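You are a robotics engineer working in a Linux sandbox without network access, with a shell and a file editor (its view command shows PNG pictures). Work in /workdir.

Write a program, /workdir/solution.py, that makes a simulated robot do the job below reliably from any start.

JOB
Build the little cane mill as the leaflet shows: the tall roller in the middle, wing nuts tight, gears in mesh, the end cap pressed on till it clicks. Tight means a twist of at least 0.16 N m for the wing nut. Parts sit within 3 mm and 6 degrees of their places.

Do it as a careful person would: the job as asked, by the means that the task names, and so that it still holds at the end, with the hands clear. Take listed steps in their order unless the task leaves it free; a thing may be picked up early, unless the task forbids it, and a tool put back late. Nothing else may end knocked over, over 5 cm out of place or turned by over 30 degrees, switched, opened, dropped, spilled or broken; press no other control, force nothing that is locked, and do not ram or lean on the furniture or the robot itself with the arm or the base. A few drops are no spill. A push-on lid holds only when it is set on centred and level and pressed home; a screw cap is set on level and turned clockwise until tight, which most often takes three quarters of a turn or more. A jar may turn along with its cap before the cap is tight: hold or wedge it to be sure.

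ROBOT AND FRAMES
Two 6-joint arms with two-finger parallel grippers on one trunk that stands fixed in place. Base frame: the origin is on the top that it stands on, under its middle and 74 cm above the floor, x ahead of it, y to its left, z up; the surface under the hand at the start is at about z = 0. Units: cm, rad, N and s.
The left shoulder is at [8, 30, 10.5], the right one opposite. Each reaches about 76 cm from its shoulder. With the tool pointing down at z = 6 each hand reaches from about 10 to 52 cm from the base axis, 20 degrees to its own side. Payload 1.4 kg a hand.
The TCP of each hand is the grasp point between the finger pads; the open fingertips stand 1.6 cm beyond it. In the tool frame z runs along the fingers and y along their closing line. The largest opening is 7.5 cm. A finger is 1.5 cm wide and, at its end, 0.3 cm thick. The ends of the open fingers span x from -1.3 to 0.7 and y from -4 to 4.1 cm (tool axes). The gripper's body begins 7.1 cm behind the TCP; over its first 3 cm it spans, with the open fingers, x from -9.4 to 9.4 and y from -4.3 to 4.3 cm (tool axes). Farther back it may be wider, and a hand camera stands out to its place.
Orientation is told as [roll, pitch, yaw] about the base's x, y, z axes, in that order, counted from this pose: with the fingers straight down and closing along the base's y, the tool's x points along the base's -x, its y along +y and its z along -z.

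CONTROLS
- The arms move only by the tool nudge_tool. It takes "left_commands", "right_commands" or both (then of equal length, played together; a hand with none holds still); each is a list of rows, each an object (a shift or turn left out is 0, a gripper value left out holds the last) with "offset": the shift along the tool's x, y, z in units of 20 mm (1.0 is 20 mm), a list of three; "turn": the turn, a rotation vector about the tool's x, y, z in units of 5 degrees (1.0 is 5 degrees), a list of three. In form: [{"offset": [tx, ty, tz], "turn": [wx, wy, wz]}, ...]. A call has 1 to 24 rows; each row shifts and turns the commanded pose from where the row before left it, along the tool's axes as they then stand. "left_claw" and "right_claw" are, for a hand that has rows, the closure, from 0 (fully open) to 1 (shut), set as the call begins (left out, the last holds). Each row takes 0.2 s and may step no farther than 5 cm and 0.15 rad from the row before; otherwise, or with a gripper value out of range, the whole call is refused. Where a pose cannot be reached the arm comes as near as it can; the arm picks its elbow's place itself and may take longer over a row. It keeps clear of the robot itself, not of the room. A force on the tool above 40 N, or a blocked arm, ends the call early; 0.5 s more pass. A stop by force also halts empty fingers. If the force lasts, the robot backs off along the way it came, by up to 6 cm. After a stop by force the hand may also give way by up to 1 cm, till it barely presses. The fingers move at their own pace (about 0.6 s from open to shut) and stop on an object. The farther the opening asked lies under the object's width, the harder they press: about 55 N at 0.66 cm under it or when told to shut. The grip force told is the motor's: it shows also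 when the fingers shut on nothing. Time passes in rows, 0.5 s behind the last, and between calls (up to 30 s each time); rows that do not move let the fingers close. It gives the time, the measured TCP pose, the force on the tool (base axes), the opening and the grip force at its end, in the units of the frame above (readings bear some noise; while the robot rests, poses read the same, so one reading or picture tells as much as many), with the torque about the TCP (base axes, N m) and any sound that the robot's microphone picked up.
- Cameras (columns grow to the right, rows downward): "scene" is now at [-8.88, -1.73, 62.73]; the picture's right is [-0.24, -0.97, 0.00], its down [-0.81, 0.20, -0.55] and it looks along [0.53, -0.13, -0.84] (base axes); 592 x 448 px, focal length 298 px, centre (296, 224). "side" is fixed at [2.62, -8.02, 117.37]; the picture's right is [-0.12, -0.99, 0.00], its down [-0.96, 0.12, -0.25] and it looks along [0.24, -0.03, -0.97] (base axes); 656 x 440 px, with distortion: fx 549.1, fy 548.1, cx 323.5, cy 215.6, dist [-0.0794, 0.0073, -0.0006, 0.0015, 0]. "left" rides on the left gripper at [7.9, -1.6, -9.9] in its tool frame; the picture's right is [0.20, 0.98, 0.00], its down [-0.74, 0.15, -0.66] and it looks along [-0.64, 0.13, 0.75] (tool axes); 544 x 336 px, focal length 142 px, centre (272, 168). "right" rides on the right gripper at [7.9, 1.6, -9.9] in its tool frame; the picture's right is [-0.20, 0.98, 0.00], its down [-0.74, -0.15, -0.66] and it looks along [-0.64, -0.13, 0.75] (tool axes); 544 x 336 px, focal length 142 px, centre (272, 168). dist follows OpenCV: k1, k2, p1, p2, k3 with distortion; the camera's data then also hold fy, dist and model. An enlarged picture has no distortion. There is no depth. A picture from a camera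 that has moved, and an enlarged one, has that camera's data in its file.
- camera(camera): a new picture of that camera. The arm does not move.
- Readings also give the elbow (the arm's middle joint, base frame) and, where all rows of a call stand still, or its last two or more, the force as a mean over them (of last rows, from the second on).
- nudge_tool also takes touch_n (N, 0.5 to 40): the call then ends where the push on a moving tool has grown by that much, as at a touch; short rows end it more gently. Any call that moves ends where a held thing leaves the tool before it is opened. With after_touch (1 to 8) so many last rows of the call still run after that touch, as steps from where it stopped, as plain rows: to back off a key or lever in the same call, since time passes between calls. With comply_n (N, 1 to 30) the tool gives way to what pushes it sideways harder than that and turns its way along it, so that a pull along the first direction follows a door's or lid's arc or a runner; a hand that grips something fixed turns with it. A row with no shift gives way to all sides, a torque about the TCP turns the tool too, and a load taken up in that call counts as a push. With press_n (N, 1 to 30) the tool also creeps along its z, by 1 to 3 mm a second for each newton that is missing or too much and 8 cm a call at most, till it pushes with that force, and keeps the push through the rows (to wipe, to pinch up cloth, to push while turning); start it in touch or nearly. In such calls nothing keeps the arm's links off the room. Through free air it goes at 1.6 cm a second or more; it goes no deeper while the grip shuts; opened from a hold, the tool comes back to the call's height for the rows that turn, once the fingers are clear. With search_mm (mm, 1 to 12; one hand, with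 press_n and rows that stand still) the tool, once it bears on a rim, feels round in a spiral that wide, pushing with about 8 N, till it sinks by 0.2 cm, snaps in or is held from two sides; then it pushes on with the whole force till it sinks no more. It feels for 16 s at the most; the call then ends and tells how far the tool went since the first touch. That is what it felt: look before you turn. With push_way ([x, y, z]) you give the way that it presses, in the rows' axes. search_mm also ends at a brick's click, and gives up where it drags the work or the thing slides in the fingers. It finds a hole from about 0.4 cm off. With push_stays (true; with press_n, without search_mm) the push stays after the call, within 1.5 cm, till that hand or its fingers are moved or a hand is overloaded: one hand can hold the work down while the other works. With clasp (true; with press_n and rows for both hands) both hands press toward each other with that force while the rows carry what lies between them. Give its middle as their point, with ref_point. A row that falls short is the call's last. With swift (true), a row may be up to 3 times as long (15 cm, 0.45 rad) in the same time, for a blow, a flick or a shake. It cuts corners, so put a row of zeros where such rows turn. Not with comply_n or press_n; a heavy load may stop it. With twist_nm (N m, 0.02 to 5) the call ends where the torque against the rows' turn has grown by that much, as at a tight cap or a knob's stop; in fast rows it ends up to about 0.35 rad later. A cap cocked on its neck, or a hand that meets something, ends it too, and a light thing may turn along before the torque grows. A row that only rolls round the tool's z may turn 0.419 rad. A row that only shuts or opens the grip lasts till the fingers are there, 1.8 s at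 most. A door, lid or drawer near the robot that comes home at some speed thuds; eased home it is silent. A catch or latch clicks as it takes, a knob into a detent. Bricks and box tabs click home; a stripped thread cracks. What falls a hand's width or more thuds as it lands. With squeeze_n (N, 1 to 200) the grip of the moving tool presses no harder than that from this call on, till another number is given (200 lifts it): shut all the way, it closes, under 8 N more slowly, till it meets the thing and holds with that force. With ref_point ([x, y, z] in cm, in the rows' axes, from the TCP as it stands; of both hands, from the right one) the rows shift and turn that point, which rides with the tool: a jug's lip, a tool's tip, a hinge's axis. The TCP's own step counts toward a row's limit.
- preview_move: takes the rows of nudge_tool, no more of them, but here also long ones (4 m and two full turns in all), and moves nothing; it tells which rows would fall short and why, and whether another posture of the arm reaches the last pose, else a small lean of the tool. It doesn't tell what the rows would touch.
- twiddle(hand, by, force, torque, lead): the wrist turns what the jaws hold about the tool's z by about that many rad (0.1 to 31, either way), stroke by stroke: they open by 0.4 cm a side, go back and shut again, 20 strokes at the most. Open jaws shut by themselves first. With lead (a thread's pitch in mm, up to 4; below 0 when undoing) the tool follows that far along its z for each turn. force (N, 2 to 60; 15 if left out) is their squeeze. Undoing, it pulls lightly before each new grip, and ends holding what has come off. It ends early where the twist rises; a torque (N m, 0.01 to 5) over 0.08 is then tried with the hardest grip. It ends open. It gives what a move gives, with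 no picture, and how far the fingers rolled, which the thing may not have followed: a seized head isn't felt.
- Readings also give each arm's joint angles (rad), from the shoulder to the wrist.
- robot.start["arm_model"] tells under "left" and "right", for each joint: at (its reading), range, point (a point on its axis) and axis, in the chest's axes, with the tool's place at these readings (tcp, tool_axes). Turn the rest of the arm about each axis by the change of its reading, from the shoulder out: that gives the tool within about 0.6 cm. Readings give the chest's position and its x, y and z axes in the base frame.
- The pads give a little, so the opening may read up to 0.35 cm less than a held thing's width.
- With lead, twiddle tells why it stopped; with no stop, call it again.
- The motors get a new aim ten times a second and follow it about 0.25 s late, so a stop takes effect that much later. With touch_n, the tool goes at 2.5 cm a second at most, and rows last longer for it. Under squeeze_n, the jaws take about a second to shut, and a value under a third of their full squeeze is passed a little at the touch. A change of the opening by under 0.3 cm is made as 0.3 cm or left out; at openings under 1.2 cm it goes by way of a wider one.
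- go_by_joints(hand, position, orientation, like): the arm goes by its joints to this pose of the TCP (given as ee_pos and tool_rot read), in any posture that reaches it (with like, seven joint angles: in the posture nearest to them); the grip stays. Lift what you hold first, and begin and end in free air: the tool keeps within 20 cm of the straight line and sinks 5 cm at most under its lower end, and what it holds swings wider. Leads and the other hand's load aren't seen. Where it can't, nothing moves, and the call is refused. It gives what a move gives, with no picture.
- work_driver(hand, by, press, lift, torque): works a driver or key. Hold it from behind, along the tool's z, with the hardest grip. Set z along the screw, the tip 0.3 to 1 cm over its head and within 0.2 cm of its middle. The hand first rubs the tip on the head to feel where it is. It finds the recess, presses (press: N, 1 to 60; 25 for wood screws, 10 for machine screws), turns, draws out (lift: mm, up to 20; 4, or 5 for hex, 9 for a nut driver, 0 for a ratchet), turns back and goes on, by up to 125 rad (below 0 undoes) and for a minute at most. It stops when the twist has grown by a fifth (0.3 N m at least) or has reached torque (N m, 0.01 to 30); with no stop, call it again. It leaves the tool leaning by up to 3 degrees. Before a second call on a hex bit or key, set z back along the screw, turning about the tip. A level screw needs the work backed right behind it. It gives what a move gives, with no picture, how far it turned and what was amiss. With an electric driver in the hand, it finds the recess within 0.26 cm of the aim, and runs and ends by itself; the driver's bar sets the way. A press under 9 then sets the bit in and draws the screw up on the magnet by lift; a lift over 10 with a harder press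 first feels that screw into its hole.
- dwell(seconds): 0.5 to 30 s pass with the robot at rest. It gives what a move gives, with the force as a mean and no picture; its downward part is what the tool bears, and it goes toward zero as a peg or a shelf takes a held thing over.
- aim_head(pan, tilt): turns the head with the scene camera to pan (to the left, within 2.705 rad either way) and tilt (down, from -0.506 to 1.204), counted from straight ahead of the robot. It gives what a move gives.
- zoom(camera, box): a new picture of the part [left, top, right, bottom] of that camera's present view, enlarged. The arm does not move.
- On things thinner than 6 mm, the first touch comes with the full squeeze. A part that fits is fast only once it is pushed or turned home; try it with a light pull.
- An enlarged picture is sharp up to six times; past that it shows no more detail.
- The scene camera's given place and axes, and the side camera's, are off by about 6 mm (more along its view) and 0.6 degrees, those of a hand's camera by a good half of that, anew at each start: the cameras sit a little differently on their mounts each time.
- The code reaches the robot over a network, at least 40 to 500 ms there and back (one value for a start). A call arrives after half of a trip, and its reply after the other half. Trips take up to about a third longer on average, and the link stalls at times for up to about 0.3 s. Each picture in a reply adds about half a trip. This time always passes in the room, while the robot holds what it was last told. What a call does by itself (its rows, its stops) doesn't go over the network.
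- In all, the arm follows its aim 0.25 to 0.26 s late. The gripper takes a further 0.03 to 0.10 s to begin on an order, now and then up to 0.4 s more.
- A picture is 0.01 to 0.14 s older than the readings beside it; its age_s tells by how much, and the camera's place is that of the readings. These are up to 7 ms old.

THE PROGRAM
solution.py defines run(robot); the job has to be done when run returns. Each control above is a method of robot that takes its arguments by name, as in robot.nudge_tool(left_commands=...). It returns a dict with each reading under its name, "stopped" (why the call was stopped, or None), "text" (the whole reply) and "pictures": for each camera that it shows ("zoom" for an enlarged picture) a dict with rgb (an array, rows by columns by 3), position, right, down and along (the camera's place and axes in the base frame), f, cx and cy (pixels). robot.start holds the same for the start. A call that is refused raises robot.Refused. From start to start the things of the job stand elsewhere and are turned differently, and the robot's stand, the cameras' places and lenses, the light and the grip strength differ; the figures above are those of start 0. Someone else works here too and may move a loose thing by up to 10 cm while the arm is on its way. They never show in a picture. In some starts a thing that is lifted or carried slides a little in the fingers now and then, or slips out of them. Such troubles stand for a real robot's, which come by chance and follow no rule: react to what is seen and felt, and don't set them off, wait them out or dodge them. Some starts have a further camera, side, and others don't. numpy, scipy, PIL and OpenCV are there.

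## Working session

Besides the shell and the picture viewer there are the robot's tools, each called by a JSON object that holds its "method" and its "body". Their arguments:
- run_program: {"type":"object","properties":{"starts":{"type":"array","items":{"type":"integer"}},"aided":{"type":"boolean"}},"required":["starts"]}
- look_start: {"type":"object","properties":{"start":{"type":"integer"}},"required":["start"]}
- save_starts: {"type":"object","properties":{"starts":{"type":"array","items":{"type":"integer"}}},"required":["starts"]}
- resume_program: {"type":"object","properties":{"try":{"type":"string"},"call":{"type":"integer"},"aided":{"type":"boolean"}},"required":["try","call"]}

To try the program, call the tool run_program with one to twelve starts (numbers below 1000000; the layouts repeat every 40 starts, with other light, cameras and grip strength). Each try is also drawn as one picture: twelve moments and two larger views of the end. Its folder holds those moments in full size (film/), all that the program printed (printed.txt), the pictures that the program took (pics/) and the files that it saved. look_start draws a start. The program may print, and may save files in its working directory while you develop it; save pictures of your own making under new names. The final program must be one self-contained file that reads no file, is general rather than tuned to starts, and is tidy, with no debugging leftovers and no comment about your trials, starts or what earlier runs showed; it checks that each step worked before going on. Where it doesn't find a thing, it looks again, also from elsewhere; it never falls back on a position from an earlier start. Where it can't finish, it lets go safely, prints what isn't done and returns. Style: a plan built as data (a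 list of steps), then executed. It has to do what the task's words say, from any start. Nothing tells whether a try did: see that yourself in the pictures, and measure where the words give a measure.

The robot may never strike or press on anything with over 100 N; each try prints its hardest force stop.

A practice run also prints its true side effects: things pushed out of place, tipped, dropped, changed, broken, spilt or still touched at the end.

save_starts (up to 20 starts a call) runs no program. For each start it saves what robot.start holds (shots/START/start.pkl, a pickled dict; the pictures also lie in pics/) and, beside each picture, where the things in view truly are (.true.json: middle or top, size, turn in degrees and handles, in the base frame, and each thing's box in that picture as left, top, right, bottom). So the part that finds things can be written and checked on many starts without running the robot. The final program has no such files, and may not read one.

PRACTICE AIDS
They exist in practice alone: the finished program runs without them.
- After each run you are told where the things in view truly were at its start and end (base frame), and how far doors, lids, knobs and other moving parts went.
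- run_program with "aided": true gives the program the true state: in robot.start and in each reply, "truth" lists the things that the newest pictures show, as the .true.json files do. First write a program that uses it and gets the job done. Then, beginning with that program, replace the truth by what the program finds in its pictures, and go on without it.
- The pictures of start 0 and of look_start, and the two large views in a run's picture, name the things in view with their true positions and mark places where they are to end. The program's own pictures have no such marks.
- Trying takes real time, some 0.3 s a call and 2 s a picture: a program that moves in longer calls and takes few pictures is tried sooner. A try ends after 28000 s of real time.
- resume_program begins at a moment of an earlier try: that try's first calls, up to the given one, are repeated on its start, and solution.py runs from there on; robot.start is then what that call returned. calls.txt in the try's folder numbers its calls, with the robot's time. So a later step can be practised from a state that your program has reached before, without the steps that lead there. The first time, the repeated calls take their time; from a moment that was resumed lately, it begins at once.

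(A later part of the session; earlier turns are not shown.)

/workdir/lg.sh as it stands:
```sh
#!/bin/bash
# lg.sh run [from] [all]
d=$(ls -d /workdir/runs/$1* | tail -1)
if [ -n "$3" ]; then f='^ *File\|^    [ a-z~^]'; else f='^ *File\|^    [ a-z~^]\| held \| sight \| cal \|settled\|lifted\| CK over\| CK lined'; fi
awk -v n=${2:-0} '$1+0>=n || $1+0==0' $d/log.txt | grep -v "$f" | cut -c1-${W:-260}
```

{"method": "run_program", "body": {"starts": [124,125,126,133,138,131,135,158], "aided": true}}

```text
start 124: the program ran to its end; ended at 1648 s after 1113 calls; force stops 0; side effects: none; picture: runs/042_start124/film.png
truly, at the start (base frame, cm): bronze bush middle [50.1, 46.8, 1.2], turned 46.0 degrees; side roller middle [32.5, 51.4, 2.3], turned -179.0 degrees; iron gear middle [41.8, -19.6, 2.4], turned 87.0 degrees; bronze bush middle [21.0, 17.7, 2.4], turned -139.0 degrees; king roller middle [63.5, 23.4, 2.3], turned 91.0 degrees; iron gear middle [47.2, -49.3, 1.2], turned -151.0 degrees; bronze bush middle [18.7, -7.5, 1.2], turned 38.0 degrees; side roller middle [46.5, 27.0, 7.2], turned -90.0 degrees; iron gear middle [38.2, -48.5, 1.8], turned -158.0 degrees; spacer tube middle [27.0, 26.0, 5.0], turned -90.0 degrees; spacer tube middle [27.0, 18.0, 5.0], turned -90.0 degrees; bridge plate middle [47.5, -2.0, 2.5], turned -90.0 degrees; mill crank middle [41.2, -33.3, 4.7], turned 158.0 degrees; wing nut middle [17.0, 3.8, 1.1], turned 88.0 degrees; wing nut middle [28.4, -33.9, 2.3], turned 101.0 degrees; end cap middle [30.4, -48.6, 0.8], turned 138.0 degrees
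truly, at the end (base frame, cm): bronze bush middle [32.6, 3.0, 3.5], turned 2.0 degrees; side roller middle [32.6, 3.0, 8.5], turned 134.0 degrees; iron gear middle [32.6, -6.9, 13.5], turned 75.0 degrees; bronze bush middle [32.5, -2.0, 3.5], turned -114.0 degrees; king roller middle [32.6, -1.9, 10.2], turned 89.0 degrees; iron gear middle [32.7, -1.8, 13.5], turned -90.0 degrees; bronze bush middle [32.6, -7.0, 3.5], turned 44.0 degrees; side roller middle [32.6, -6.9, 8.5], turned -163.0 degrees; iron gear middle [32.7, 3.0, 13.5], turned -45.0 degrees; spacer tube middle [32.6, 8.8, 7.5], turned -104.0 degrees; spacer tube middle [32.6, -12.7, 7.5], turned -116.0 degrees; bridge plate middle [32.6, -1.9, 11.8], turned -90.0 degrees; mill crank middle [38.7, 1.6, 17.7], turned 29.0 degrees; wing nut middle [32.5, -12.8, 13.3], turned -42.0 degrees; wing nut middle [32.5, 8.8, 13.3], turned -26.0 degrees; end cap middle [32.8, -1.8, 17.5], turned -104.0 degrees
The mill is built.

start 125: the program ran to its end; ended at 1733 s after 1080 calls; force stops 0; side effects: none; picture: runs/042_start125/film.png
truly, at the start (base frame, cm): bronze bush middle [35.1, 28.0, 2.4], turned -100.0 degrees; side roller middle [51.7, 27.0, 7.1], turned -35.0 degrees; iron gear middle [48.0, -30.3, 2.4], turned -99.0 degrees; bronze bush middle [19.0, -5.6, 1.2], turned -169.0 degrees; king roller middle [46.5, 8.0, 8.9], turned -90.0 degrees; iron gear middle [45.7, -38.8, 2.4], turned -61.0 degrees; bronze bush middle [37.3, 19.2, 2.4], turned -107.0 degrees; side roller middle [57.2, 15.2, 2.8], turned 56.0 degrees; iron gear middle [43.8, -50.4, 2.4], turned 57.0 degrees; spacer tube middle [27.0, 16.0, 5.0], turned -90.0 degrees; spacer tube middle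 [27.0, 8.0, 5.0], turned -90.0 degrees; bridge plate middle [47.5, -12.0, 2.5], turned -90.0 degrees; mill crank middle [36.5, -40.7, 4.7], turned -90.0 degrees; wing nut middle [17.0, -12.4, 0.8], turned -75.0 degrees; wing nut middle [21.9, -40.7, 2.3], turned -124.0 degrees; end cap middle [16.6, -48.2, 0.8], turned 19.0 degrees
truly, at the end (base frame, cm): bronze bush middle [32.5, -17.0, 3.5], turned -28.0 degrees; side roller middle [32.5, -17.0, 8.5], turned -102.0 degrees; iron gear middle [32.5, -7.0, 13.5], turned -75.0 degrees; bronze bush middle [32.4, -12.0, 3.5], turned -150.0 degrees; king roller middle [32.5, -12.0, 10.2], turned 150.0 degrees; iron gear middle [32.5, -12.0, 13.5], turned 29.0 degrees; bronze bush middle [32.5, -7.0, 3.5], turned -151.0 degrees; side roller middle [32.5, -7.0, 8.5], turned -77.0 degrees; iron gear middle [32.5, -17.0, 13.5], turned 135.0 degrees; spacer tube middle [32.5, -1.2, 7.5], turned 136.0 degrees; spacer tube middle [32.5, -22.8, 7.5], turned -132.0 degrees; bridge plate middle [32.5, -12.0, 11.8], turned -90.0 degrees; mill crank middle [38.5, -8.5, 17.8], turned 30.0 degrees; wing nut middle [32.5, -1.2, 13.3], turned -27.0 degrees; wing nut middle [32.5, -22.8, 13.3], turned 123.0 degrees; end cap middle [32.6, -11.9, 17.5], turned -23.0 degrees
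The mill is built.

start 126: the program ran to its end; ended at 2195 s after 1218 calls; force stops 0; side effects: none; picture: runs/042_start126/film.png
truly, at the start (base frame, cm): bronze bush middle [34.3, 17.9, 2.4], turned 123.0 degrees; side roller middle [41.7, 20.8, 7.1], turned -95.0 degrees; iron gear middle [49.7, -40.8, 2.4], turned -78.0 degrees; bronze bush middle [36.6, 0.1, 2.4], turned 14.0 degrees; king roller middle [52.5, -12.3, 3.5], turned 3.0 degrees; iron gear middle [46.5, -51.0, 2.4], turned -90.0 degrees; bronze bush middle [18.8, 6.5, 1.2], turned 134.0 degrees; side roller middle [52.0, 9.3, 7.1], turned 112.0 degrees; iron gear middle [45.0, -58.7, 2.4], turned 76.0 degrees; spacer tube middle [27.0, 6.0, 5.0], turned -90.0 degrees; spacer tube middle [27.0, -2.0, 5.0], turned -90.0 degrees; bridge plate middle [47.5, -22.0, 2.5], turned -90.0 degrees; mill crank middle [33.6, -53.5, 4.7], turned -133.0 degrees; wing nut middle [18.8, -21.5, 1.5], turned 180.0 degrees; wing nut middle [17.2, -62.7, 0.8], turned -79.0 degrees; end cap middle [28.5, -67.5, 0.8], turned -2.0 degrees
truly, at the end (base frame, cm): bronze bush middle [32.5, -27.0, 3.5], turned 16.0 degrees; side roller middle [32.6, -17.0, 8.5], turned -155.0 degrees; iron gear middle [49.7, -40.8, 2.4], turned -78.0 degrees; bronze bush middle [32.6, -22.0, 3.5], turned -22.0 degrees; king roller middle [32.6, -21.9, 10.2], turned -22.0 degrees; iron gear middle [46.5, -51.0, 2.4], turned -90.0 degrees; bronze bush middle [32.5, -16.9, 3.5], turned 60.0 degrees; side roller middle [32.5, -27.0, 8.5], turned 53.0 degrees; iron gear middle [45.0, -58.7, 2.4], turned 76.0 degrees; spacer tube middle [32.5, -11.2, 7.6], turned -102.0 degrees; spacer tube middle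 [32.5, -32.8, 7.5], turned -147.0 degrees; bridge plate middle [32.6, -22.0, 11.8], turned -90.0 degrees; mill crank middle [33.6, -53.5, 4.7], turned -133.0 degrees; wing nut middle [32.5, -32.8, 13.3], turned 19.0 degrees; wing nut middle [32.5, -11.2, 14.1], turned 82.0 degrees; end cap middle [28.5, -67.5, 0.8], turned -2.0 degrees
Stopped: no wing nut is in sight. Not done: start the left wing nut; tighten the left wing nut; put on the middle gear; mesh the right gear; mesh the left gear; put on the crank; press on the end cap.

start 133: the program ran to its end; ended at 2297 s after 1990 calls; force stops 109, the hardest at 54 N; side effects: mill roller2 on the floor; picture: runs/042_start133/film.png
truly, at the start (base frame, cm): bronze bush middle [38.6, 16.3, 2.4], turned -69.0 degrees; side roller middle [45.4, 21.6, 7.1], turned 119.0 degrees; iron gear middle [50.1, -43.2, 2.4], turned 178.0 degrees; bronze bush middle [17.9, -13.6, 1.2], turned -156.0 degrees; king roller middle [46.5, -2.0, 8.9], turned -90.0 degrees; iron gear middle [38.4, -69.7, 1.2], turned -104.0 degrees; bronze bush middle [21.9, 11.5, 2.4], turned 98.0 degrees; side roller middle [51.7, 16.3, 3.5], turned -27.0 degrees; iron gear middle [46.9, -64.1, 2.4], turned -87.0 degrees; spacer tube middle [27.0, 6.0, 5.0], turned -90.0 degrees; spacer tube middle [27.0, -2.0, 5.0], turned -90.0 degrees; bridge plate middle [47.5, -22.0, 2.5], turned -90.0 degrees; mill crank middle [36.2, -53.0, 4.7], turned -118.0 degrees; wing nut middle [16.9, -45.3, 0.9], turned 128.0 degrees; wing nut middle [23.7, -56.2, 2.3], turned 171.0 degrees; end cap middle [27.5, -63.1, 2.0], turned -64.0 degrees
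truly, at the end (base frame, cm): bronze bush middle [32.6, -16.9, 3.5], turned -179.0 degrees; side roller middle [32.6, -16.8, 8.5], turned 73.0 degrees; iron gear middle [32.5, -21.9, 13.5], turned -90.0 degrees; bronze bush middle [32.6, -21.9, 3.5], turned 150.0 degrees; king roller middle [29.4, -47.1, 3.5], turned -103.0 degrees; iron gear middle [32.5, -26.9, 13.5], turned -14.0 degrees; bronze bush middle [29.4, -29.9, 3.4], turned 55.0 degrees; side roller middle [117.1, 14.5, -71.7], turned 161.0 degrees; iron gear middle [32.6, -16.8, 13.5], turned 15.0 degrees; spacer tube middle [32.6, -11.1, 7.5], turned -65.0 degrees; spacer tube middle [32.6, -32.6, 7.5], turned -175.0 degrees; bridge plate middle [32.6, -21.9, 11.8], turned -90.0 degrees; mill crank middle [42.9, -26.4, 3.5], turned 75.0 degrees; wing nut middle [32.6, -32.7, 13.3], turned -159.0 degrees; wing nut middle [32.6, -11.1, 13.3], turned 142.0 degrees; end cap middle [14.6, -0.1, 0.8], turned 13.0 degrees
Stopped: the end cap doesn't click. Not done: press on the end cap.

start 138: the program ran to its end; ended at 1121 s after 836 calls; force stops 0; side effects: mill roller0 on the floor; picture: runs/042_start138/film.png
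truly, at the start (base frame, cm): bronze bush middle [31.9, 43.2, 1.2], turned -165.0 degrees; side roller middle [53.7, 28.5, 5.9], turned -61.0 degrees; iron gear middle [44.7, -29.4, 2.4], turned 146.0 degrees; bronze bush middle [13.1, 10.0, 1.2], turned 13.0 degrees; king roller middle [57.7, 23.8, 2.5], turned 112.0 degrees; iron gear middle [38.1, -44.3, 2.4], turned 85.0 degrees; bronze bush middle [21.3, 33.9, 2.4], turned -131.0 degrees; side roller middle [46.5, 27.0, 7.2], turned -90.0 degrees; iron gear middle [46.5, -40.0, 2.4], turned -90.0 degrees; spacer tube middle [27.0, 26.0, 5.0], turned -90.0 degrees; spacer tube middle [27.0, 18.0, 5.0], turned -90.0 degrees; bridge plate middle [47.5, -2.0, 2.5], turned -90.0 degrees; mill crank middle [32.9, -25.2, 4.7], turned 62.0 degrees; wing nut middle [17.9, -23.0, 1.1], turned -1.0 degrees; end cap middle [25.9, -47.8, 0.8], turned -107.0 degrees; yellow t-shirt middle [63.8, -39.6, 3.2], its own corners (two of the hem, then the upper outer ends) [[55.9, -40.0, 0.1], [63.1, -39.2, 0.1], [68.7, -49.4, 0.1], [58.3, -31.9, 0.1]], the middle of its top edge [72.2, -41.9, 0.5], 20% lying open
truly, at the end (base frame, cm): bronze bush middle [32.5, -7.0, 3.5], turned -16.0 degrees; side roller middle [91.5, 20.5, -71.7], turned 136.0 degrees; iron gear middle [44.7, -29.4, 2.4], turned 146.0 degrees; bronze bush middle [32.5, 3.0, 3.5], turned -101.0 degrees; king roller middle [32.5, -1.9, 10.2], turned 128.0 degrees; iron gear middle [38.1, -44.3, 2.4], turned 85.0 degrees; bronze bush middle [32.5, -2.0, 3.5], turned 139.0 degrees; side roller middle [32.5, -6.9, 8.5], turned -151.0 degrees; iron gear middle [46.5, -40.0, 2.4], turned -90.0 degrees; spacer tube middle [27.0, 26.0, 5.0], turned -90.0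 degrees; spacer tube middle [27.0, 18.0, 5.0], turned -90.0 degrees; bridge plate middle [47.5, -2.0, 2.5], turned -90.0 degrees; mill crank middle [32.9, -25.2, 4.7], turned 62.0 degrees; wing nut middle [17.9, -23.0, 1.1], turned -1.0 degrees; wing nut middle [21.1, -41.8, 2.3], turned 75.0 degrees; end cap middle [25.9, -47.8, 0.8], turned -107.0 degrees
Stopped: no side roller is within reach. Not done: put in the left roller; put on the right spacer; put on the left spacer; put on the bridge; start the right wing nut; tighten the right wing nut; start the left wing nut; tighten the left wing nut; put on the middle gear; mesh the right gear; mesh the left gear; put on the crank; press on the end cap.

start 131: the program ran to its end; ended at 1340 s after 975 calls; force stops 0; side effects: none; picture: runs/042_start131/film.png
truly, at the start (base frame, cm): bronze bush middle [40.6, 25.3, 2.4], turned -26.0 degrees; side roller middle [51.1, 24.9, 7.1], turned 158.0 degrees; iron gear middle [40.5, -58.9, 1.2], turned 4.0 degrees; bronze bush middle [14.6, 7.1, 1.2], turned 110.0 degrees; king roller middle [56.2, -0.9, 2.3], turned 175.0 degrees; iron gear middle [34.9, -33.6, 2.4], turned -4.0 degrees; bronze bush middle [42.2, -3.3, 2.4], turned -87.0 degrees; side roller middle [52.4, 18.1, 7.1], turned -175.0 degrees; iron gear middle [42.8, -31.9, 2.4], turned 83.0 degrees; spacer tube middle [27.0, 16.0, 5.0], turned -90.0 degrees; spacer tube middle [27.0, 8.0, 5.0], turned -90.0 degrees; bridge plate middle [47.5, -12.0, 2.5], turned -90.0 degrees; mill crank middle [41.8, -47.1, 4.7], turned -179.0 degrees; wing nut middle [18.1, -29.1, 1.1], turned 8.0 degrees; wing nut middle [22.3, -51.5, 2.3], turned -122.0 degrees; mill foot middle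 [31.2, -12.0, 7.7], turned -90.0 degrees
truly, at the end (base frame, cm): bronze bush middle [32.4, -17.0, 3.5], turned -86.0 degrees; side roller middle [32.4, -16.9, 8.5], turned -136.0 degrees; iron gear middle [40.5, -58.9, 1.2], turned 4.0 degrees; bronze bush middle [32.4, -7.0, 3.5], turned -92.0 degrees; king roller middle [32.4, -12.0, 10.2], turned 141.0 degrees; iron gear middle [34.9, -33.6, 2.4], turned -4.0 degrees; bronze bush middle [32.4, -12.0, 3.5], turned -87.0 degrees; side roller middle [32.4, -7.0, 8.5], turned 110.0 degrees; iron gear middle [42.8, -31.9, 2.4], turned 83.0 degrees; spacer tube middle [32.6, -1.2, 7.6], turned -88.0 degrees; spacer tube middle [32.5, -22.8, 7.5], turned -135.0 degrees; bridge plate middle [32.5, -12.0, 11.8], turned -90.0 degrees; mill crank middle [41.8, -47.1, 4.7], turned -179.0 degrees; wing nut middle [17.9, -29.1, 1.1], turned 8.0 degrees; wing nut middle [32.5, -22.8, 13.3], turned -141.0 degrees; end cap middle [22.1, -41.9, 2.0], turned 0.0 degrees
Stopped: no wing nut is within reach. Not done: start the left wing nut; tighten the left wing nut; put on the middle gear; mesh the right gear; mesh the left gear; put on the crank; press on the end cap.

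start 135: the program ran to its end; ended at 1105 s after 766 calls; force stops 0; side effects: none; picture: runs/042_start135/film.png
truly, at the start (base frame, cm): bronze bush middle [46.2, 33.0, 1.2], turned -63.0 degrees; side roller middle [36.8, 26.6, 7.1], turned -157.0 degrees; iron gear middle [46.5, -32.0, 2.4], turned -90.0 degrees; bronze bush middle [18.8, 12.3, 1.2], turned 14.0 degrees; king roller middle [46.5, 8.0, 8.9], turned -90.0 degrees; iron gear middle [35.9, -57.2, 2.1], turned 25.0 degrees; bronze bush middle [27.4, 20.0, 2.4], turned -2.0 degrees; side roller middle [46.5, 17.0, 7.2], turned -90.0 degrees; iron gear middle [44.9, -58.6, 1.8], turned 161.0 degrees; spacer tube middle [27.0, 16.0, 5.0], turned -90.0 degrees; spacer tube middle [27.0, 8.0, 5.0], turned -90.0 degrees; bridge plate middle [47.5, -12.0, 2.5], turned -90.0 degrees; mill crank middle [36.5, -40.7, 4.7], turned -90.0 degrees; wing nut middle [17.1, -23.0, 0.9], turned 94.0 degrees; wing nut middle [24.8, -57.4, 1.1], turned -18.0 degrees; end cap middle [23.7, -49.3, 2.0], turned -31.0 degrees
truly, at the end (base frame, cm): bronze bush middle [32.5, -7.0, 3.5], turned -78.0 degrees; side roller middle [32.5, -7.0, 8.5], turned 128.0 degrees; iron gear middle [46.5, -32.0, 2.4], turned -90.0 degrees; bronze bush middle [32.4, -12.0, 3.5], turned -32.0 degrees; king roller middle [32.4, -12.0, 10.2], turned 135.0 degrees; iron gear middle [35.9, -57.2, 2.0], turned 25.0 degrees; bronze bush middle [32.5, -17.0, 3.5], turned -136.0 degrees; side roller middle [32.4, -17.0, 8.5], turned -135.0 degrees; iron gear middle [44.9, -58.7, 1.8], turned 161.0 degrees; spacer tube middle [32.5, -1.2, 7.6], turned 138.0 degrees; spacer tube middle [32.5, -22.8, 7.5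], turned -132.0 degrees; bridge plate middle [32.5, -12.1, 11.8], turned -90.0 degrees; mill crank middle [36.5, -40.7, 4.7], turned -90.0 degrees; wing nut middle [17.1, -23.0, 0.9], turned 94.0 degrees; wing nut middle [32.5, -22.8, 13.3], turned -54.0 degrees; end cap middle [23.7, -49.3, 2.0], turned -31.0 degrees
Stopped: no wing nut is within reach. Not done: start the left wing nut; tighten the left wing nut; put on the middle gear; mesh the right gear; mesh the left gear; put on the crank; press on the end cap.

start 158: the program ran to its end; ended at 1564 s after 1077 calls; force stops 0; side effects: none; picture: runs/042_start158/film.png
truly, at the start (base frame, cm): bronze bush middle [32.2, 23.3, 1.4], turned 13.0 degrees; side roller middle [62.4, 20.2, 2.3], turned 92.0 degrees; iron gear middle [45.5, -40.8, 2.4], turned 152.0 degrees; bronze bush middle [22.3, -4.9, 2.4], turned 97.0 degrees; king roller middle [58.5, 1.3, 2.5], turned -103.0 degrees; iron gear middle [45.2, -51.1, 2.4], turned -78.0 degrees; bronze bush middle [12.7, 14.8, 1.2], turned 23.0 degrees; side roller middle [53.7, 5.1, 5.9], turned -92.0 degrees; iron gear middle [40.5, -68.9, 1.8], turned 28.0 degrees; spacer tube middle [27.0, 6.0, 5.0], turned -90.0 degrees; spacer tube middle [27.0, -2.0, 5.0], turned -90.0 degrees; bridge plate middle [47.5, -22.0, 2.5], turned -90.0 degrees; mill crank middle [36.5, -50.7, 4.7], turned -90.0 degrees; wing nut middle [23.2, -43.7, 2.3], turned 153.0 degrees; wing nut middle [25.0, -54.9, 2.3], turned -29.0 degrees; end cap middle [25.0, -67.7, 1.0], turned -19.0 degrees
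truly, at the end (base frame, cm): bronze bush middle [32.5, -17.0, 3.5], turned 5.0 degrees; side roller middle [32.5, -17.0, 8.5], turned 104.0 degrees; iron gear middle [32.5, -22.0, 13.5], turned -151.0 degrees; bronze bush middle [32.5, -22.0, 3.5], turned 39.0 degrees; king roller middle [32.5, -22.0, 10.2], turned -30.0 degrees; iron gear middle [32.6, -27.0, 13.5], turned -14.0 degrees; bronze bush middle [32.5, -27.0, 3.5], turned -53.0 degrees; side roller middle [32.6, -27.0, 8.5], turned -132.0 degrees; iron gear middle [32.5, -17.0, 13.5], turned 165.0 degrees; spacer tube middle [32.5, -11.2, 7.5], turned -101.0 degrees; spacer tube middle [32.5, -32.8, 7.5], turned -146.0 degrees; bridge plate middle [32.5, -22.0, 11.8], turned -90.0 degrees; mill crank middle [38.4, -18.6, 17.9], turned 30.0 degrees; wing nut middle [32.5, -11.2, 13.3], turned -127.0 degrees; wing nut middle [32.5, -32.8, 13.3], turned 8.0 degrees; end cap middle [32.5, -22.0, 17.5], turned 37.0 degrees
The mill is built.
```

```bash
cd /workdir; for s in 124 125 158 126 131 135 138; do echo "== $s"; grep -h "TROUBLE\|GAVE" runs/042_start$s/log.txt | cut -c1-160; done; W=200 ./lg.sh 042_start133 | grep -v "down\|  off\|opened\|stroke\|still\| mill \|  stop" | cut -c1-200 | head -90
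```

```text
== 124
 625 1616 TROUBLE the wing nut is no longer where it was 
== 125
 312  873 TROUBLE the side roller is no longer where it was 
== 158
 678 1998 TROUBLE the wing nut is no longer where it was 
1010 2967 TROUBLE the end cap in the hand can't be made out 
== 126
 497 1537 TROUBLE cannot unpack non-iterable NoneType object Traceback (most recent call last):
 754 2658 TROUBLE the wing nut slipped out of the fingers 
 871 2886 TROUBLE no wing nut is in sight 
 985 3121 TROUBLE no wing nut is in sight 
1102 3375 TROUBLE no wing nut is in sight 
1217 3618 TROUBLE no wing nut is in sight 
1217 3618 GAVE UP Traceback (most recent call last):
== 131
 344  981 TROUBLE the side roller in the hand can't be made out 
 350  999 TROUBLE the side roller in the hand can't be made out 
 355 1010 TROUBLE the side roller in the hand can't be made out 
 360 1017 TROUBLE the side roller in the hand can't be made out 
 910 2811 TROUBLE the grip on the wing nut missed 
 927 2827 TROUBLE no wing nut is within reach 
 943 2839 TROUBLE no wing nut is within reach 
 959 2852 TROUBLE no wing nut is within reach 
 975 2864 TROUBLE no wing nut is within reach 
 975 2864 GAVE UP Traceback (most recent call last):
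== 135
 180  598 TROUBLE the bush is no longer where it was 
 698 1915 TROUBLE no wing nut is within reach 
 718 1975 TROUBLE no wing nut is within reach 
 734 2029 TROUBLE no wing nut is within reach 
 750 2085 TROUBLE no wing nut is within reach 
 766 2140 TROUBLE no wing nut is within reach 
 766 2140 GAVE UP Traceback (most recent call last):
== 138
 584 1462 TROUBLE the king roller in the hand can't be made out 
 729 1729 TROUBLE no side roller is within reach 
 758 1759 TROUBLE no side roller is within reach 
 784 1784 TROUBLE no side roller is within reach 
 810 1805 TROUBLE no side roller is within reach 
 836 1825 TROUBLE no side roller is within reach 
 836 1825 GAVE UP Traceback (most recent call last):
  27   25    [14.9  0.1  1.2] bridge score 0.82 worth 141.8 [15.   -0.02  1.3 ] 0
  29   28    [  4.1 -29.3   1.2] crank score 0.51 worth 23.9 [  3.76 -30.96   3.51] 0
  31   38    [-10.6  33.4   1.2] bush score 0.61 worth 18.3 [-10.56  33.5    1.  ] 1
  33   55    [ 5.9 38.2  1.2] bush score 0.62 worth 19.5 [ 6.08 38.26  1.14] 0
  35   70    [ -9.4 -33.8   1.2] wing nut score 0.53 worth 13.4 [ -8.79 -34.18   1.01] 1
  37   89    [-14.8   8.5   0. ] bush score 0.61 worth 23.7 [-14.51   8.37  -0.28] 2
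  39  105    [-16.3 -22.1   0. ] wing nut score 0.55 worth 20.4 [-15.53 -23.25  -0.4 ] 90
  41  110    [ -5.5 -40.1   1.2] end cap score 0.62 worth 12.4 [ -4.99 -41.06   0.75] 0
  43  129    [14.  19.9  5.9] king roller score 0.43 worth 17.6 [14.05 19.99  7.59] 1
  45  143    [18.2  38.5   2.34] side roller score 0.42 worth 16.4 [19.22 38.23  2.32] 90
  47  158    [12.8 43.6  5.9] side roller score 0.46 worth 18.4 [12.98 43.62  5.8 ] 0
  49  164    [  5.3 -47.3   0. ] gear score 0.49 worth 47.7 [  5.89 -47.64   0.03] 0
  51  169    [ 16.1 -20.9   1.2] gear score 0.49 worth 15.0 [ 17.59 -21.18   1.24] 0
  53  175    [-28.  43.   0.] gear score 0.10 worth 23.2 [-28.37  41.43   0.26] 144
  55  180    [14.6 33.4  1.2] gear score 0.12 worth -3.7 [15.25 31.4   1.5 ] 145
  57  184    [ 13.7 -40.1   1.2] gear score 0.54 worth 23.1 [ 14.39 -42.06   1.23] 0
  59  194    [-5.5  19.9   3.75] spacer score 0.58 worth 14.3 [-5.46 19.99  3.61] 0
  61  205    [-5.5  28.    3.75] spacer score 0.55 worth 13.5 [-5.47 27.98  3.64] 0
  61  205 CK surveyed
  74  265 misfits [0.65 1.26 0.9  0.74 0.92 1.93]
  74  265 errors [ 1.1   0.72 -0.56  0.25 -1.9   0.01  0.02  0.7   0.09  1.56  0.19  0.37  0.27  1.07 -0.13  1.62 -0.09 -0.11  0.01  0.16  0.22]
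  91  339 misfits [0.89 0.56 0.74 0.58 0.5  0.31]
  91  339 errors [ 0.38  0.49 -0.31  0.02 -0.94  0.08  0.19  0.09  0.22  0.58  0.53 -0.97 -0.08  1.28 -0.96 -0.09  0.06 -0.14  0.2  -0.09  0.18]
  97  348 sort king roller [14.05 19.99  7.59] ['17.9', '15.2']
  97  348 sort side roller [19.22 38.23  2.32] ['13.0', '14.7']
  97  348 sort side roller [12.98 43.62  5.8 ] ['15.0', '18.0']
  97  348 CK step put in the middle bush
  99  390 route put in the middle bush right 2.1 [-14.51   8.37  -0.28] tilt 2 w 2.8 lean 2 [0.   0.04 3.25]
 107  408    [-14.51   8.37  -0.28] bush score 0.15 worth -9.7 [-14.8    9.23   0.22] 72
 107  408 TROUBLE the bush is no longer where it was 
 107  408 CK step put in the middle bush
 156  449    [-17.8  13.    0. ] bush score 0.64 worth 25.3 [-17.85  12.84  -0.35] 5
 162  454 sort king roller [14.06 19.99  7.57] ['18.0', '15.2']
 162  454 sort side roller [19.22 38.23  2.32] ['13.3', '15.0']
 162  454 sort side roller [12.98 43.62  5.81] ['15.0', '18.1']
 164  472 route put in the middle bush right 2.1 [-17.85  12.84  -0.35] tilt 5 w 2.8 lean 5 [0.   0.04 3.25]
 173  490 at grip None [ 0.03 -0.01 -0.06] open 4.58/4.60 [-0.6, -0.2, 1.6]
 174  491 gripped 2.62 of 2.80 56.9 [-0.1, 0.6, 3.8]
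 198  533 seen bush [0.6  0.69] [0.6  0.61 0.53] [294, 299, 299] place [ 0.   -0.05 -0.04] [-0.49  0.23  0.  ] tool [ 0.01  0.03 -0.07] 0.1
 199  535 TRUE [([38.6, 16.3, 2.4], -69.0, 0), ([32.5, -22.0, 3.5], 145.0, 0), ([21.9, 11.5, 2.4], 98.0, 0)]
 199  535 CK step put in the right bush
 201  555 route put in the right bush right 2.2 [-10.56  33.5    1.  ] tilt 1 w 2.8 lean 11 [0.   0.28 3.22]
 211  575 at grip None [-0.04  0.02  0.06] open 4.62/4.60 [-1.7, -3.2, -0.6]
 212  580 gripped 2.66 of 2.80 57.5 [1.0, 2.5, 2.2]
 242  624 seen bush [0.62 0.52] [0.62 0.54 0.61] [295, 204, 12] place [ 0.02  0.   -0.03] [-0.5  0.5 -0. ] tool [-0.02  0.13 -0.06] 0.4
 243  625 TRUE [([38.6, 16.3, 2.4], -69.0, 0), ([32.5, -22.0, 3.5], 145.0, 0), ([32.5, -27.0, 3.5], 67.0, 0)]
 243  625 CK step put in the left bush
 245  652 route put in the left bush left 6.9 [ 6.08 38.26  1.14] tilt 0 w 2.8 lean 20 [0.   0.46 2.48]
 254  674 at grip None [ 0.04  0.01 -0.03] open 4.58/4.60 [0.2, -0.2, 0.8]
 255  675 gripped 2.66 of 2.80 57.3 [-2.4, 1.8, -0.2]
 268  701 route put in the left bush right 2.1 [-16.    20.    -0.05] tilt 0 w 2.8 lean 10 [0.   0.28 3.22]
 280  723 at grip None [-0.02  0.01  0.03] open 4.55/4.60 [0.0, -2.6, 0.1]
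 281  725 gripped 2.62 of 2.80 57.1 [-0.4, 0.2, 1.2]
 305  780 seen bush [0.63 0.55] [0.63 0.6  0.4 ] [295, 253, 80] place [0.01 0.02 0.04] [ 0.03 -0.07  0.  ] tool [ 0.05 -0.02  0.01] 0.2
 306  782 TRUE [([32.5, -17.0, 3.5], -176.0, 0), ([32.5, -22.0, 3.5], 145.0, 0), ([32.5, -27.0, 3.5], 67.0, 0)]
 306  782 CK step put in the tall roller
 308  786 route put in the tall roller right 1.3 [14.06 19.99  7.57] tilt 1 w 4.7 lean 21 [0.   0.3  5.72]
 319  800 at grip None [0.02 0.   0.06] open 6.44/6.40 [-4.3, -4.5, -1.0]
 320  804 gripped 4.62 of 4.65 57.0 [-2.8, -2.0, 0.3]
 344  844 seen king roller [0.55 0.62] [0.55 0.   0.67] [329, 0, 22] place [-0.02  0.04 -0.12] [-0.15  0.27  0.  ] tool [ 0.04 -0.03  0.08] 0.1
 345  845 TRUE [([45.4, 21.6, 7.1], 119.0, 0), ([32.5, -22.0, 10.2], -106.0, 0), ([51.7, 16.3, 3.5], -27.0, 90)]
 345  845 CK step put in the right roller
 347  854 route put in the right roller right 5.9 [12.97 43.62  5.81] tilt 0 w 1.1 lean 60 [ 0.    0.37 10.36]
 348  868 CK step put in the right roller
 392  917    [ 9.5  52.3   1.14] side roller score 0.41 worth 16.8 [ 9.41 52.27  1.09] 91
 394  937 route put in the right roller left 9.1 [ 9.41 52.27  1.09] tilt 91 w 4.7 lean 51 [ 0.   -0.27  6.09]
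 403  957 at grip None [-0.02  0.    0.02] open 6.37/6.40 [-0.1, 0.1, 2.2]
 404  958 gripped 4.58 of 4.65 57.1 [-3.7, 0.3, -0.3]
 426 1008 route put in the right roller right 2.0 [14. 20.  6.] tilt 0 w 4.7 lean 20 [0.   0.46 8.28]
 438 1033 at grip None [-0.01 -0.   -0.07] open 6.40/6.40 [2.0, 0.7, 1.1]
 439 1040 gripped 4.58 of 4.65 57.1 [-3.4, -1.5, 3.4]
 465 1088 seen side roller [0.5  0.39] [0.5  0.48 0.3 ] [392, 192, 47] place [-0.02 -0.05  0.01] [-0.06  0.22  0.  ] tool [-0.04  0.02  0.05] 0.4
 466 1089 TRUE [([52.1, 29.4, 2.3], 160.0, 90), ([32.5, -27.0, 10.2], 157.0, 0), ([51.7, 16.3, 3.5], -27.0, 90)]
 466 1089 CK step put in the left roller
 468 1096 route put in the left roller left 8.3 [19.23 38.24  2.31] tilt 90 w 4.7 lean 41 [0.   1.19 8.34]
 481 1121 at grip stopped in row 5 (left hand): the force on the tool changed by as much as was asked; the commanded pose now lies on the row's line, as far along as the tool got [-0.28 -1.29 -0.42] o
 482 1122 gripped 0.00 of 4.65 43.8 [-3.1, -0.3, 0.1]
 484 1129 TROUBLE the grip on the side roller missed 
 484 1129 CK step put in the left roller
 523 1174    [10.7  48.7   1.14] side roller score 0.47 worth 21.5 [11.01 49.07  1.12] 90
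 525 1182 route put in the left roller left 7.7 [11.01 49.07  1.12] tilt 90 w 4.7 lean 33 [0.   1.19 8.34]
 533 1195 at grip None [ 0.01 -0.04 -0.04] open 6.40/6.40 [-1.1, 0.2, 1.0]
 534 1197 gripped 4.58 of 4.65 57.3 [0.6, -0.1, 0.1]
 564 1256 seen side roller [0.46 0.39] [0.46 0.   0.49] [377, 0, 180] place [-0.07  0.11 -0.01] [-0.42 -0.06 -0.  ] tool [0.11 0.04 0.17] 0.4
 565 1258 TRUE [([32.4, -16.9, 8.5], 64.0, 0), ([32.5, -27.0, 10.2], 157.0, 0), ([117.1, 14.5, -71.7], 161.0, 90)]
 565 1258 CK step put on the right spacer
 567 1261 route put on the right spacer right 1.2 [-5.46 19.99  3.61] tilt 0 w 1.8 lean 20 [0.   0.43 6.25]
 579 1281 at grip None [-0.07 -0.05  0.01] open 3.60/3.60 [0.2, 0.0, 0.7]
 580 1285 gripped 1.68 of 1.80 56.9 [-0.9, 0.4, -0.6]
 611 1376 seen spacer [0.62 0.44] [0.62 0.37 0.  ] [244, 178, 0] place [ 0.06 -0.06  0.03] [0.06 0.1  0.  ] tool [ 0.05 -0.07  0.01] 0.4
```

View /workdir/runs/042_start133/film.png

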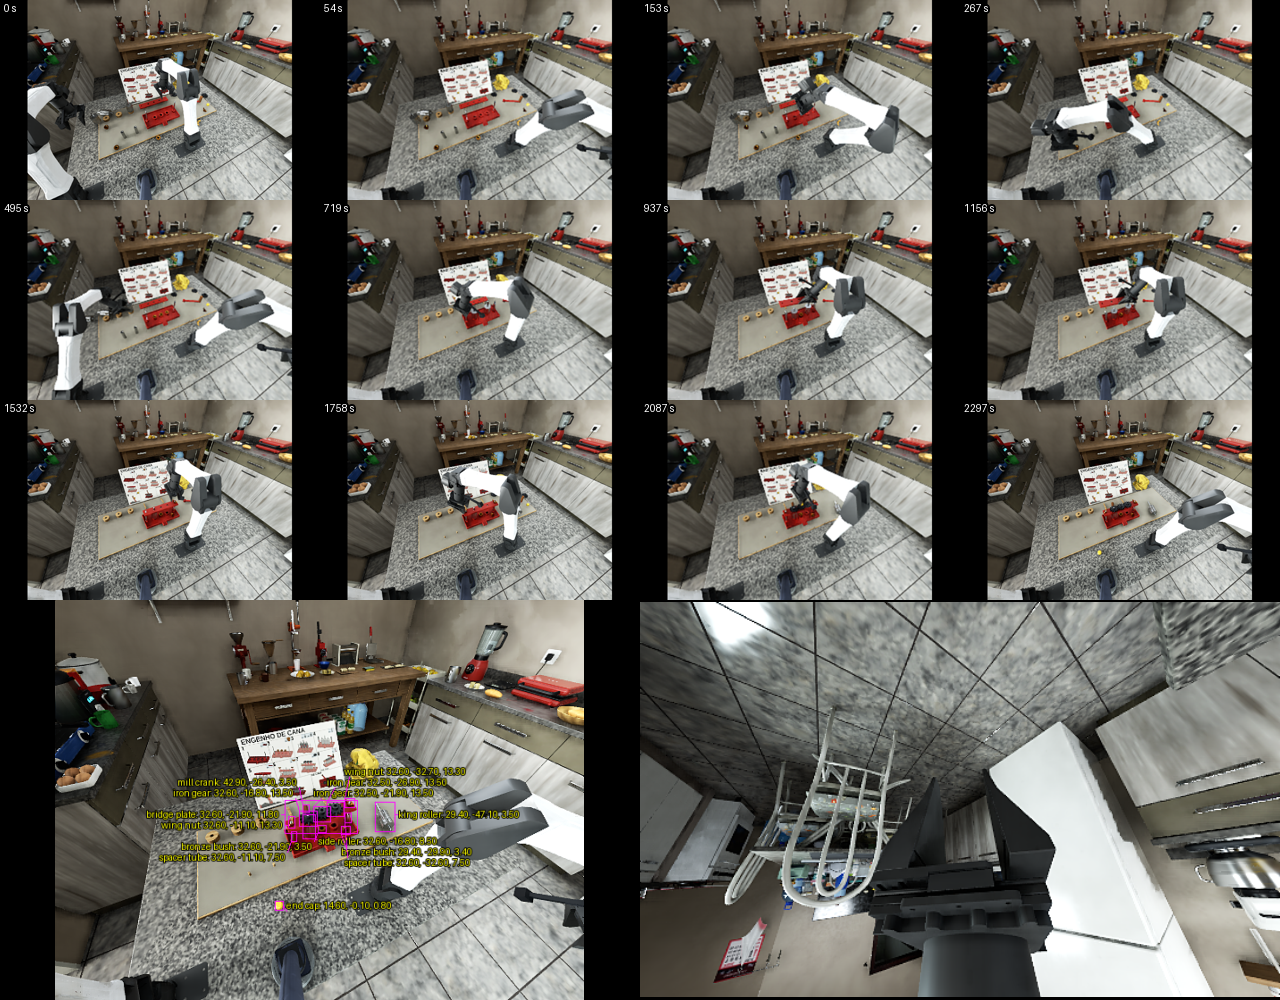

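```bash
cd /workdir && awk '$1>=345 && $1<=470' runs/042_start133/log.txt | grep -v "still\|  off" | cut -c1-230; awk '$1>=344 && $1<=360' runs/042_start133/moves.txt | cut -c1-330
```

```text
 345  845 TRUE [([45.4, 21.6, 7.1], 119.0, 0), ([32.5, -22.0, 10.2], -106.0, 0), ([51.7, 16.3, 3.5], -27.0, 90)]
 345  845 CK step put in the right roller
 347  847 mill 0.55 [162, 306] [-0.02  0.01 -0.  ] -0.01
 347  854 route put in the right roller right 5.9 [12.97 43.62  5.81] tilt 0 w 1.1 lean 60 [ 0.    0.37 10.36]
 348  868 TROUBLE the right arm fell short of its way (stopped in row 22 (right hand): the held thing left the tool; the commanded pose is now the measured one) 
 348  868 CK step put in the right roller
 354  890 mill 0.57 [450, 450] [-0.01 -0.   -0.  ] -0.01
 392  917    [ 9.5  52.3   1.14] side roller score 0.41 worth 16.8 [ 9.41 52.27  1.09] 91
 394  919 mill 0.57 [450, 450] [-0.01 -0.   -0.  ] -0.01
 394  937 route put in the right roller left 9.1 [ 9.41 52.27  1.09] tilt 91 w 4.7 lean 51 [ 0.   -0.27  6.09]
 398  952 sight side roller [0.34 0.45 0.43] [294, 239, 177] part [ 0.02  0.01 -0.07] tool [-0.05  0.1  -0.02]
 403  957 at grip None [-0.02  0.    0.02] open 6.37/6.40 [-0.1, 0.1, 2.2]
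 404  958 gripped 4.58 of 4.65 57.1 [-3.7, 0.3, -0.3]
 405  961 lifted [-0.8, -0.8, -5.3] 4.58 [0.09 0.07 3.3 ] [ 0.24  0.08 -0.17 -0.01  0.37  0.11]
 408  964 held side roller [0.35 0.  ] [0.35 0.33 0.38] [186, 200, 99] place [ 0.04  0.06 -0.  ] [ 0.81 -0.45  0.02] tool [-0.01 -0.06 -0.13] 0.1
 414  979 held side roller [0.37 0.49] [0.26 0.46 0.49 0.49] [167, 207, 345, 361] place [-0.01 -0.07 -0.08] [-0.91  0.95 -0.04] tool [0.12 0.09 0.04] 0.7
 419  984 held side roller [0.37 0.47] [0.26 0.45 0.47 0.47] [169, 206, 340, 359] place [0.   0.   0.01] [ 0.1  -0.03 -0.  ] tool [ 0.02  0.02 -0.03] 0.1
 419  984 CK lined
 420  987    down 0 [0.03 0.06 1.8 ] [0.04 0.05 0.07] [1.4, -0.5, -2.3] 
 421  990    down 0 [0.09 0.04 0.77] [0.04 0.04 0.07] [0.2, 0.4, -4.3] 
 422  992    down 0 [ 0.03  0.01 -0.05] [-0.16  0.15  0.16] [-8.6, 1.8, -5.4] 
 423  995    down 3 [ 0.04  0.08 -0.13] [0.03 0.   0.1 ] [4.1, -1.8, 0.2] 
 425 1002 opened [-0.14 -0.02 -0.02] [-0.06  0.13 -0.01]
 426 1008 route put in the right roller right 2.0 [14. 20.  6.] tilt 0 w 4.7 lean 20 [0.   0.46 8.28]
 434 1026 sight side roller [0.45 0.45 0.48] [392, 325, 61] part [ 0.06 -0.09 -0.05] tool [-0.07  0.03  0.01]
 438 1033 at grip None [-0.01 -0.   -0.07] open 6.40/6.40 [2.0, 0.7, 1.1]
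 439 1040 gripped 4.58 of 4.65 57.1 [-3.4, -1.5, 3.4]
 440 1047 lifted [-4.8, -3.7, -6.9] 4.58 [-0.03 -0.05  3.02] [-0.09 -0.28  0.9  -0.52 -0.22 -0.08]
 443 1049 held side roller [0.46 0.  ] [0.46 0.47 0.49] [343, 260, 59] place [0.18 0.09 0.15] [ 0.31 -0.75  0.13] tool [-0.01 -0.03 -0.12] 0.1
 444 1056 CK over put in the right roller
 448 1059 held side roller [0.45 0.46] [0.39 0.47 0.59 0.45] [109, 338, 108, 43] place [ 0.06  0.01 -0.12] [-0.33  0.13  0.06] tool [ 0.15 -0.01  0.09] 0.3
 455 1067 held side roller [0.45 0.47] [0.42 0.46 0.59 0.35] [109, 337, 98, 46] place [ 0.01  0.   -0.03] [-0.13  0.    0.01] tool [-0.01  0.06 -0.01] 0.2
 455 1067 CK lined
 456 1070    down 0 [-0.04 -0.03  1.66] [-0.16  0.11  0.17] [0.1, 0.0, -3.1] 
 457 1072    down 0 [-0.04 -0.01  0.39] [-0.17  0.11  0.05] [0.6, -0.7, -2.5] 
 458 1074    down 0 [-0.07 -0.02  0.01] [-0.15  0.16 -0.04] [2.3, -0.3, 3.0] 
 459 1077    down 3 [-0.08 -0.09 -0.01] [-0.25  0.24 -0.14] [-1.1, 0.5, 1.2] 
 461 1085 opened [-0.04  0.01 -0.02] [ 0.02  0.   -0.11]
 465 1088 seen side roller [0.5  0.39] [0.5  0.48 0.3 ] [392, 192, 47] place [-0.02 -0.05  0.01] [-0.06  0.22  0.  ] tool [-0.04  0.02  0.05] 0.4
 466 1089 TRUE [([52.1, 29.4, 2.3], 160.0, 90), ([32.5, -27.0, 10.2], 157.0, 0), ([51.7, 16.3, 3.5], -27.0, 90)]
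 466 1089 CK step put in the left roller
 468 1090 mill 0.55 [450, 325] [-0.02  0.   -0.  ] -0.03
 468 1096 route put in the left roller left 8.3 [19.23 38.24  2.31] tilt 90 w 4.7 lean 41 [0.   1.19 8.34]
348 nudge_tool {'right_commands': 22, 'right_claw': 0.6133333333333333} | stopped in row 22 (right hand): the held thing left the tool; the commanded pose is now the measured one
349 nudge_tool {'left_commands': 1, 'left_claw': 0.29333333333333333} | 
350 nudge_tool {'right_commands': 1, 'right_claw': 0.29333333333333333} | 
351 nudge_tool {'right_commands': 24} | 
352 nudge_tool {'right_commands': 24} | 
```

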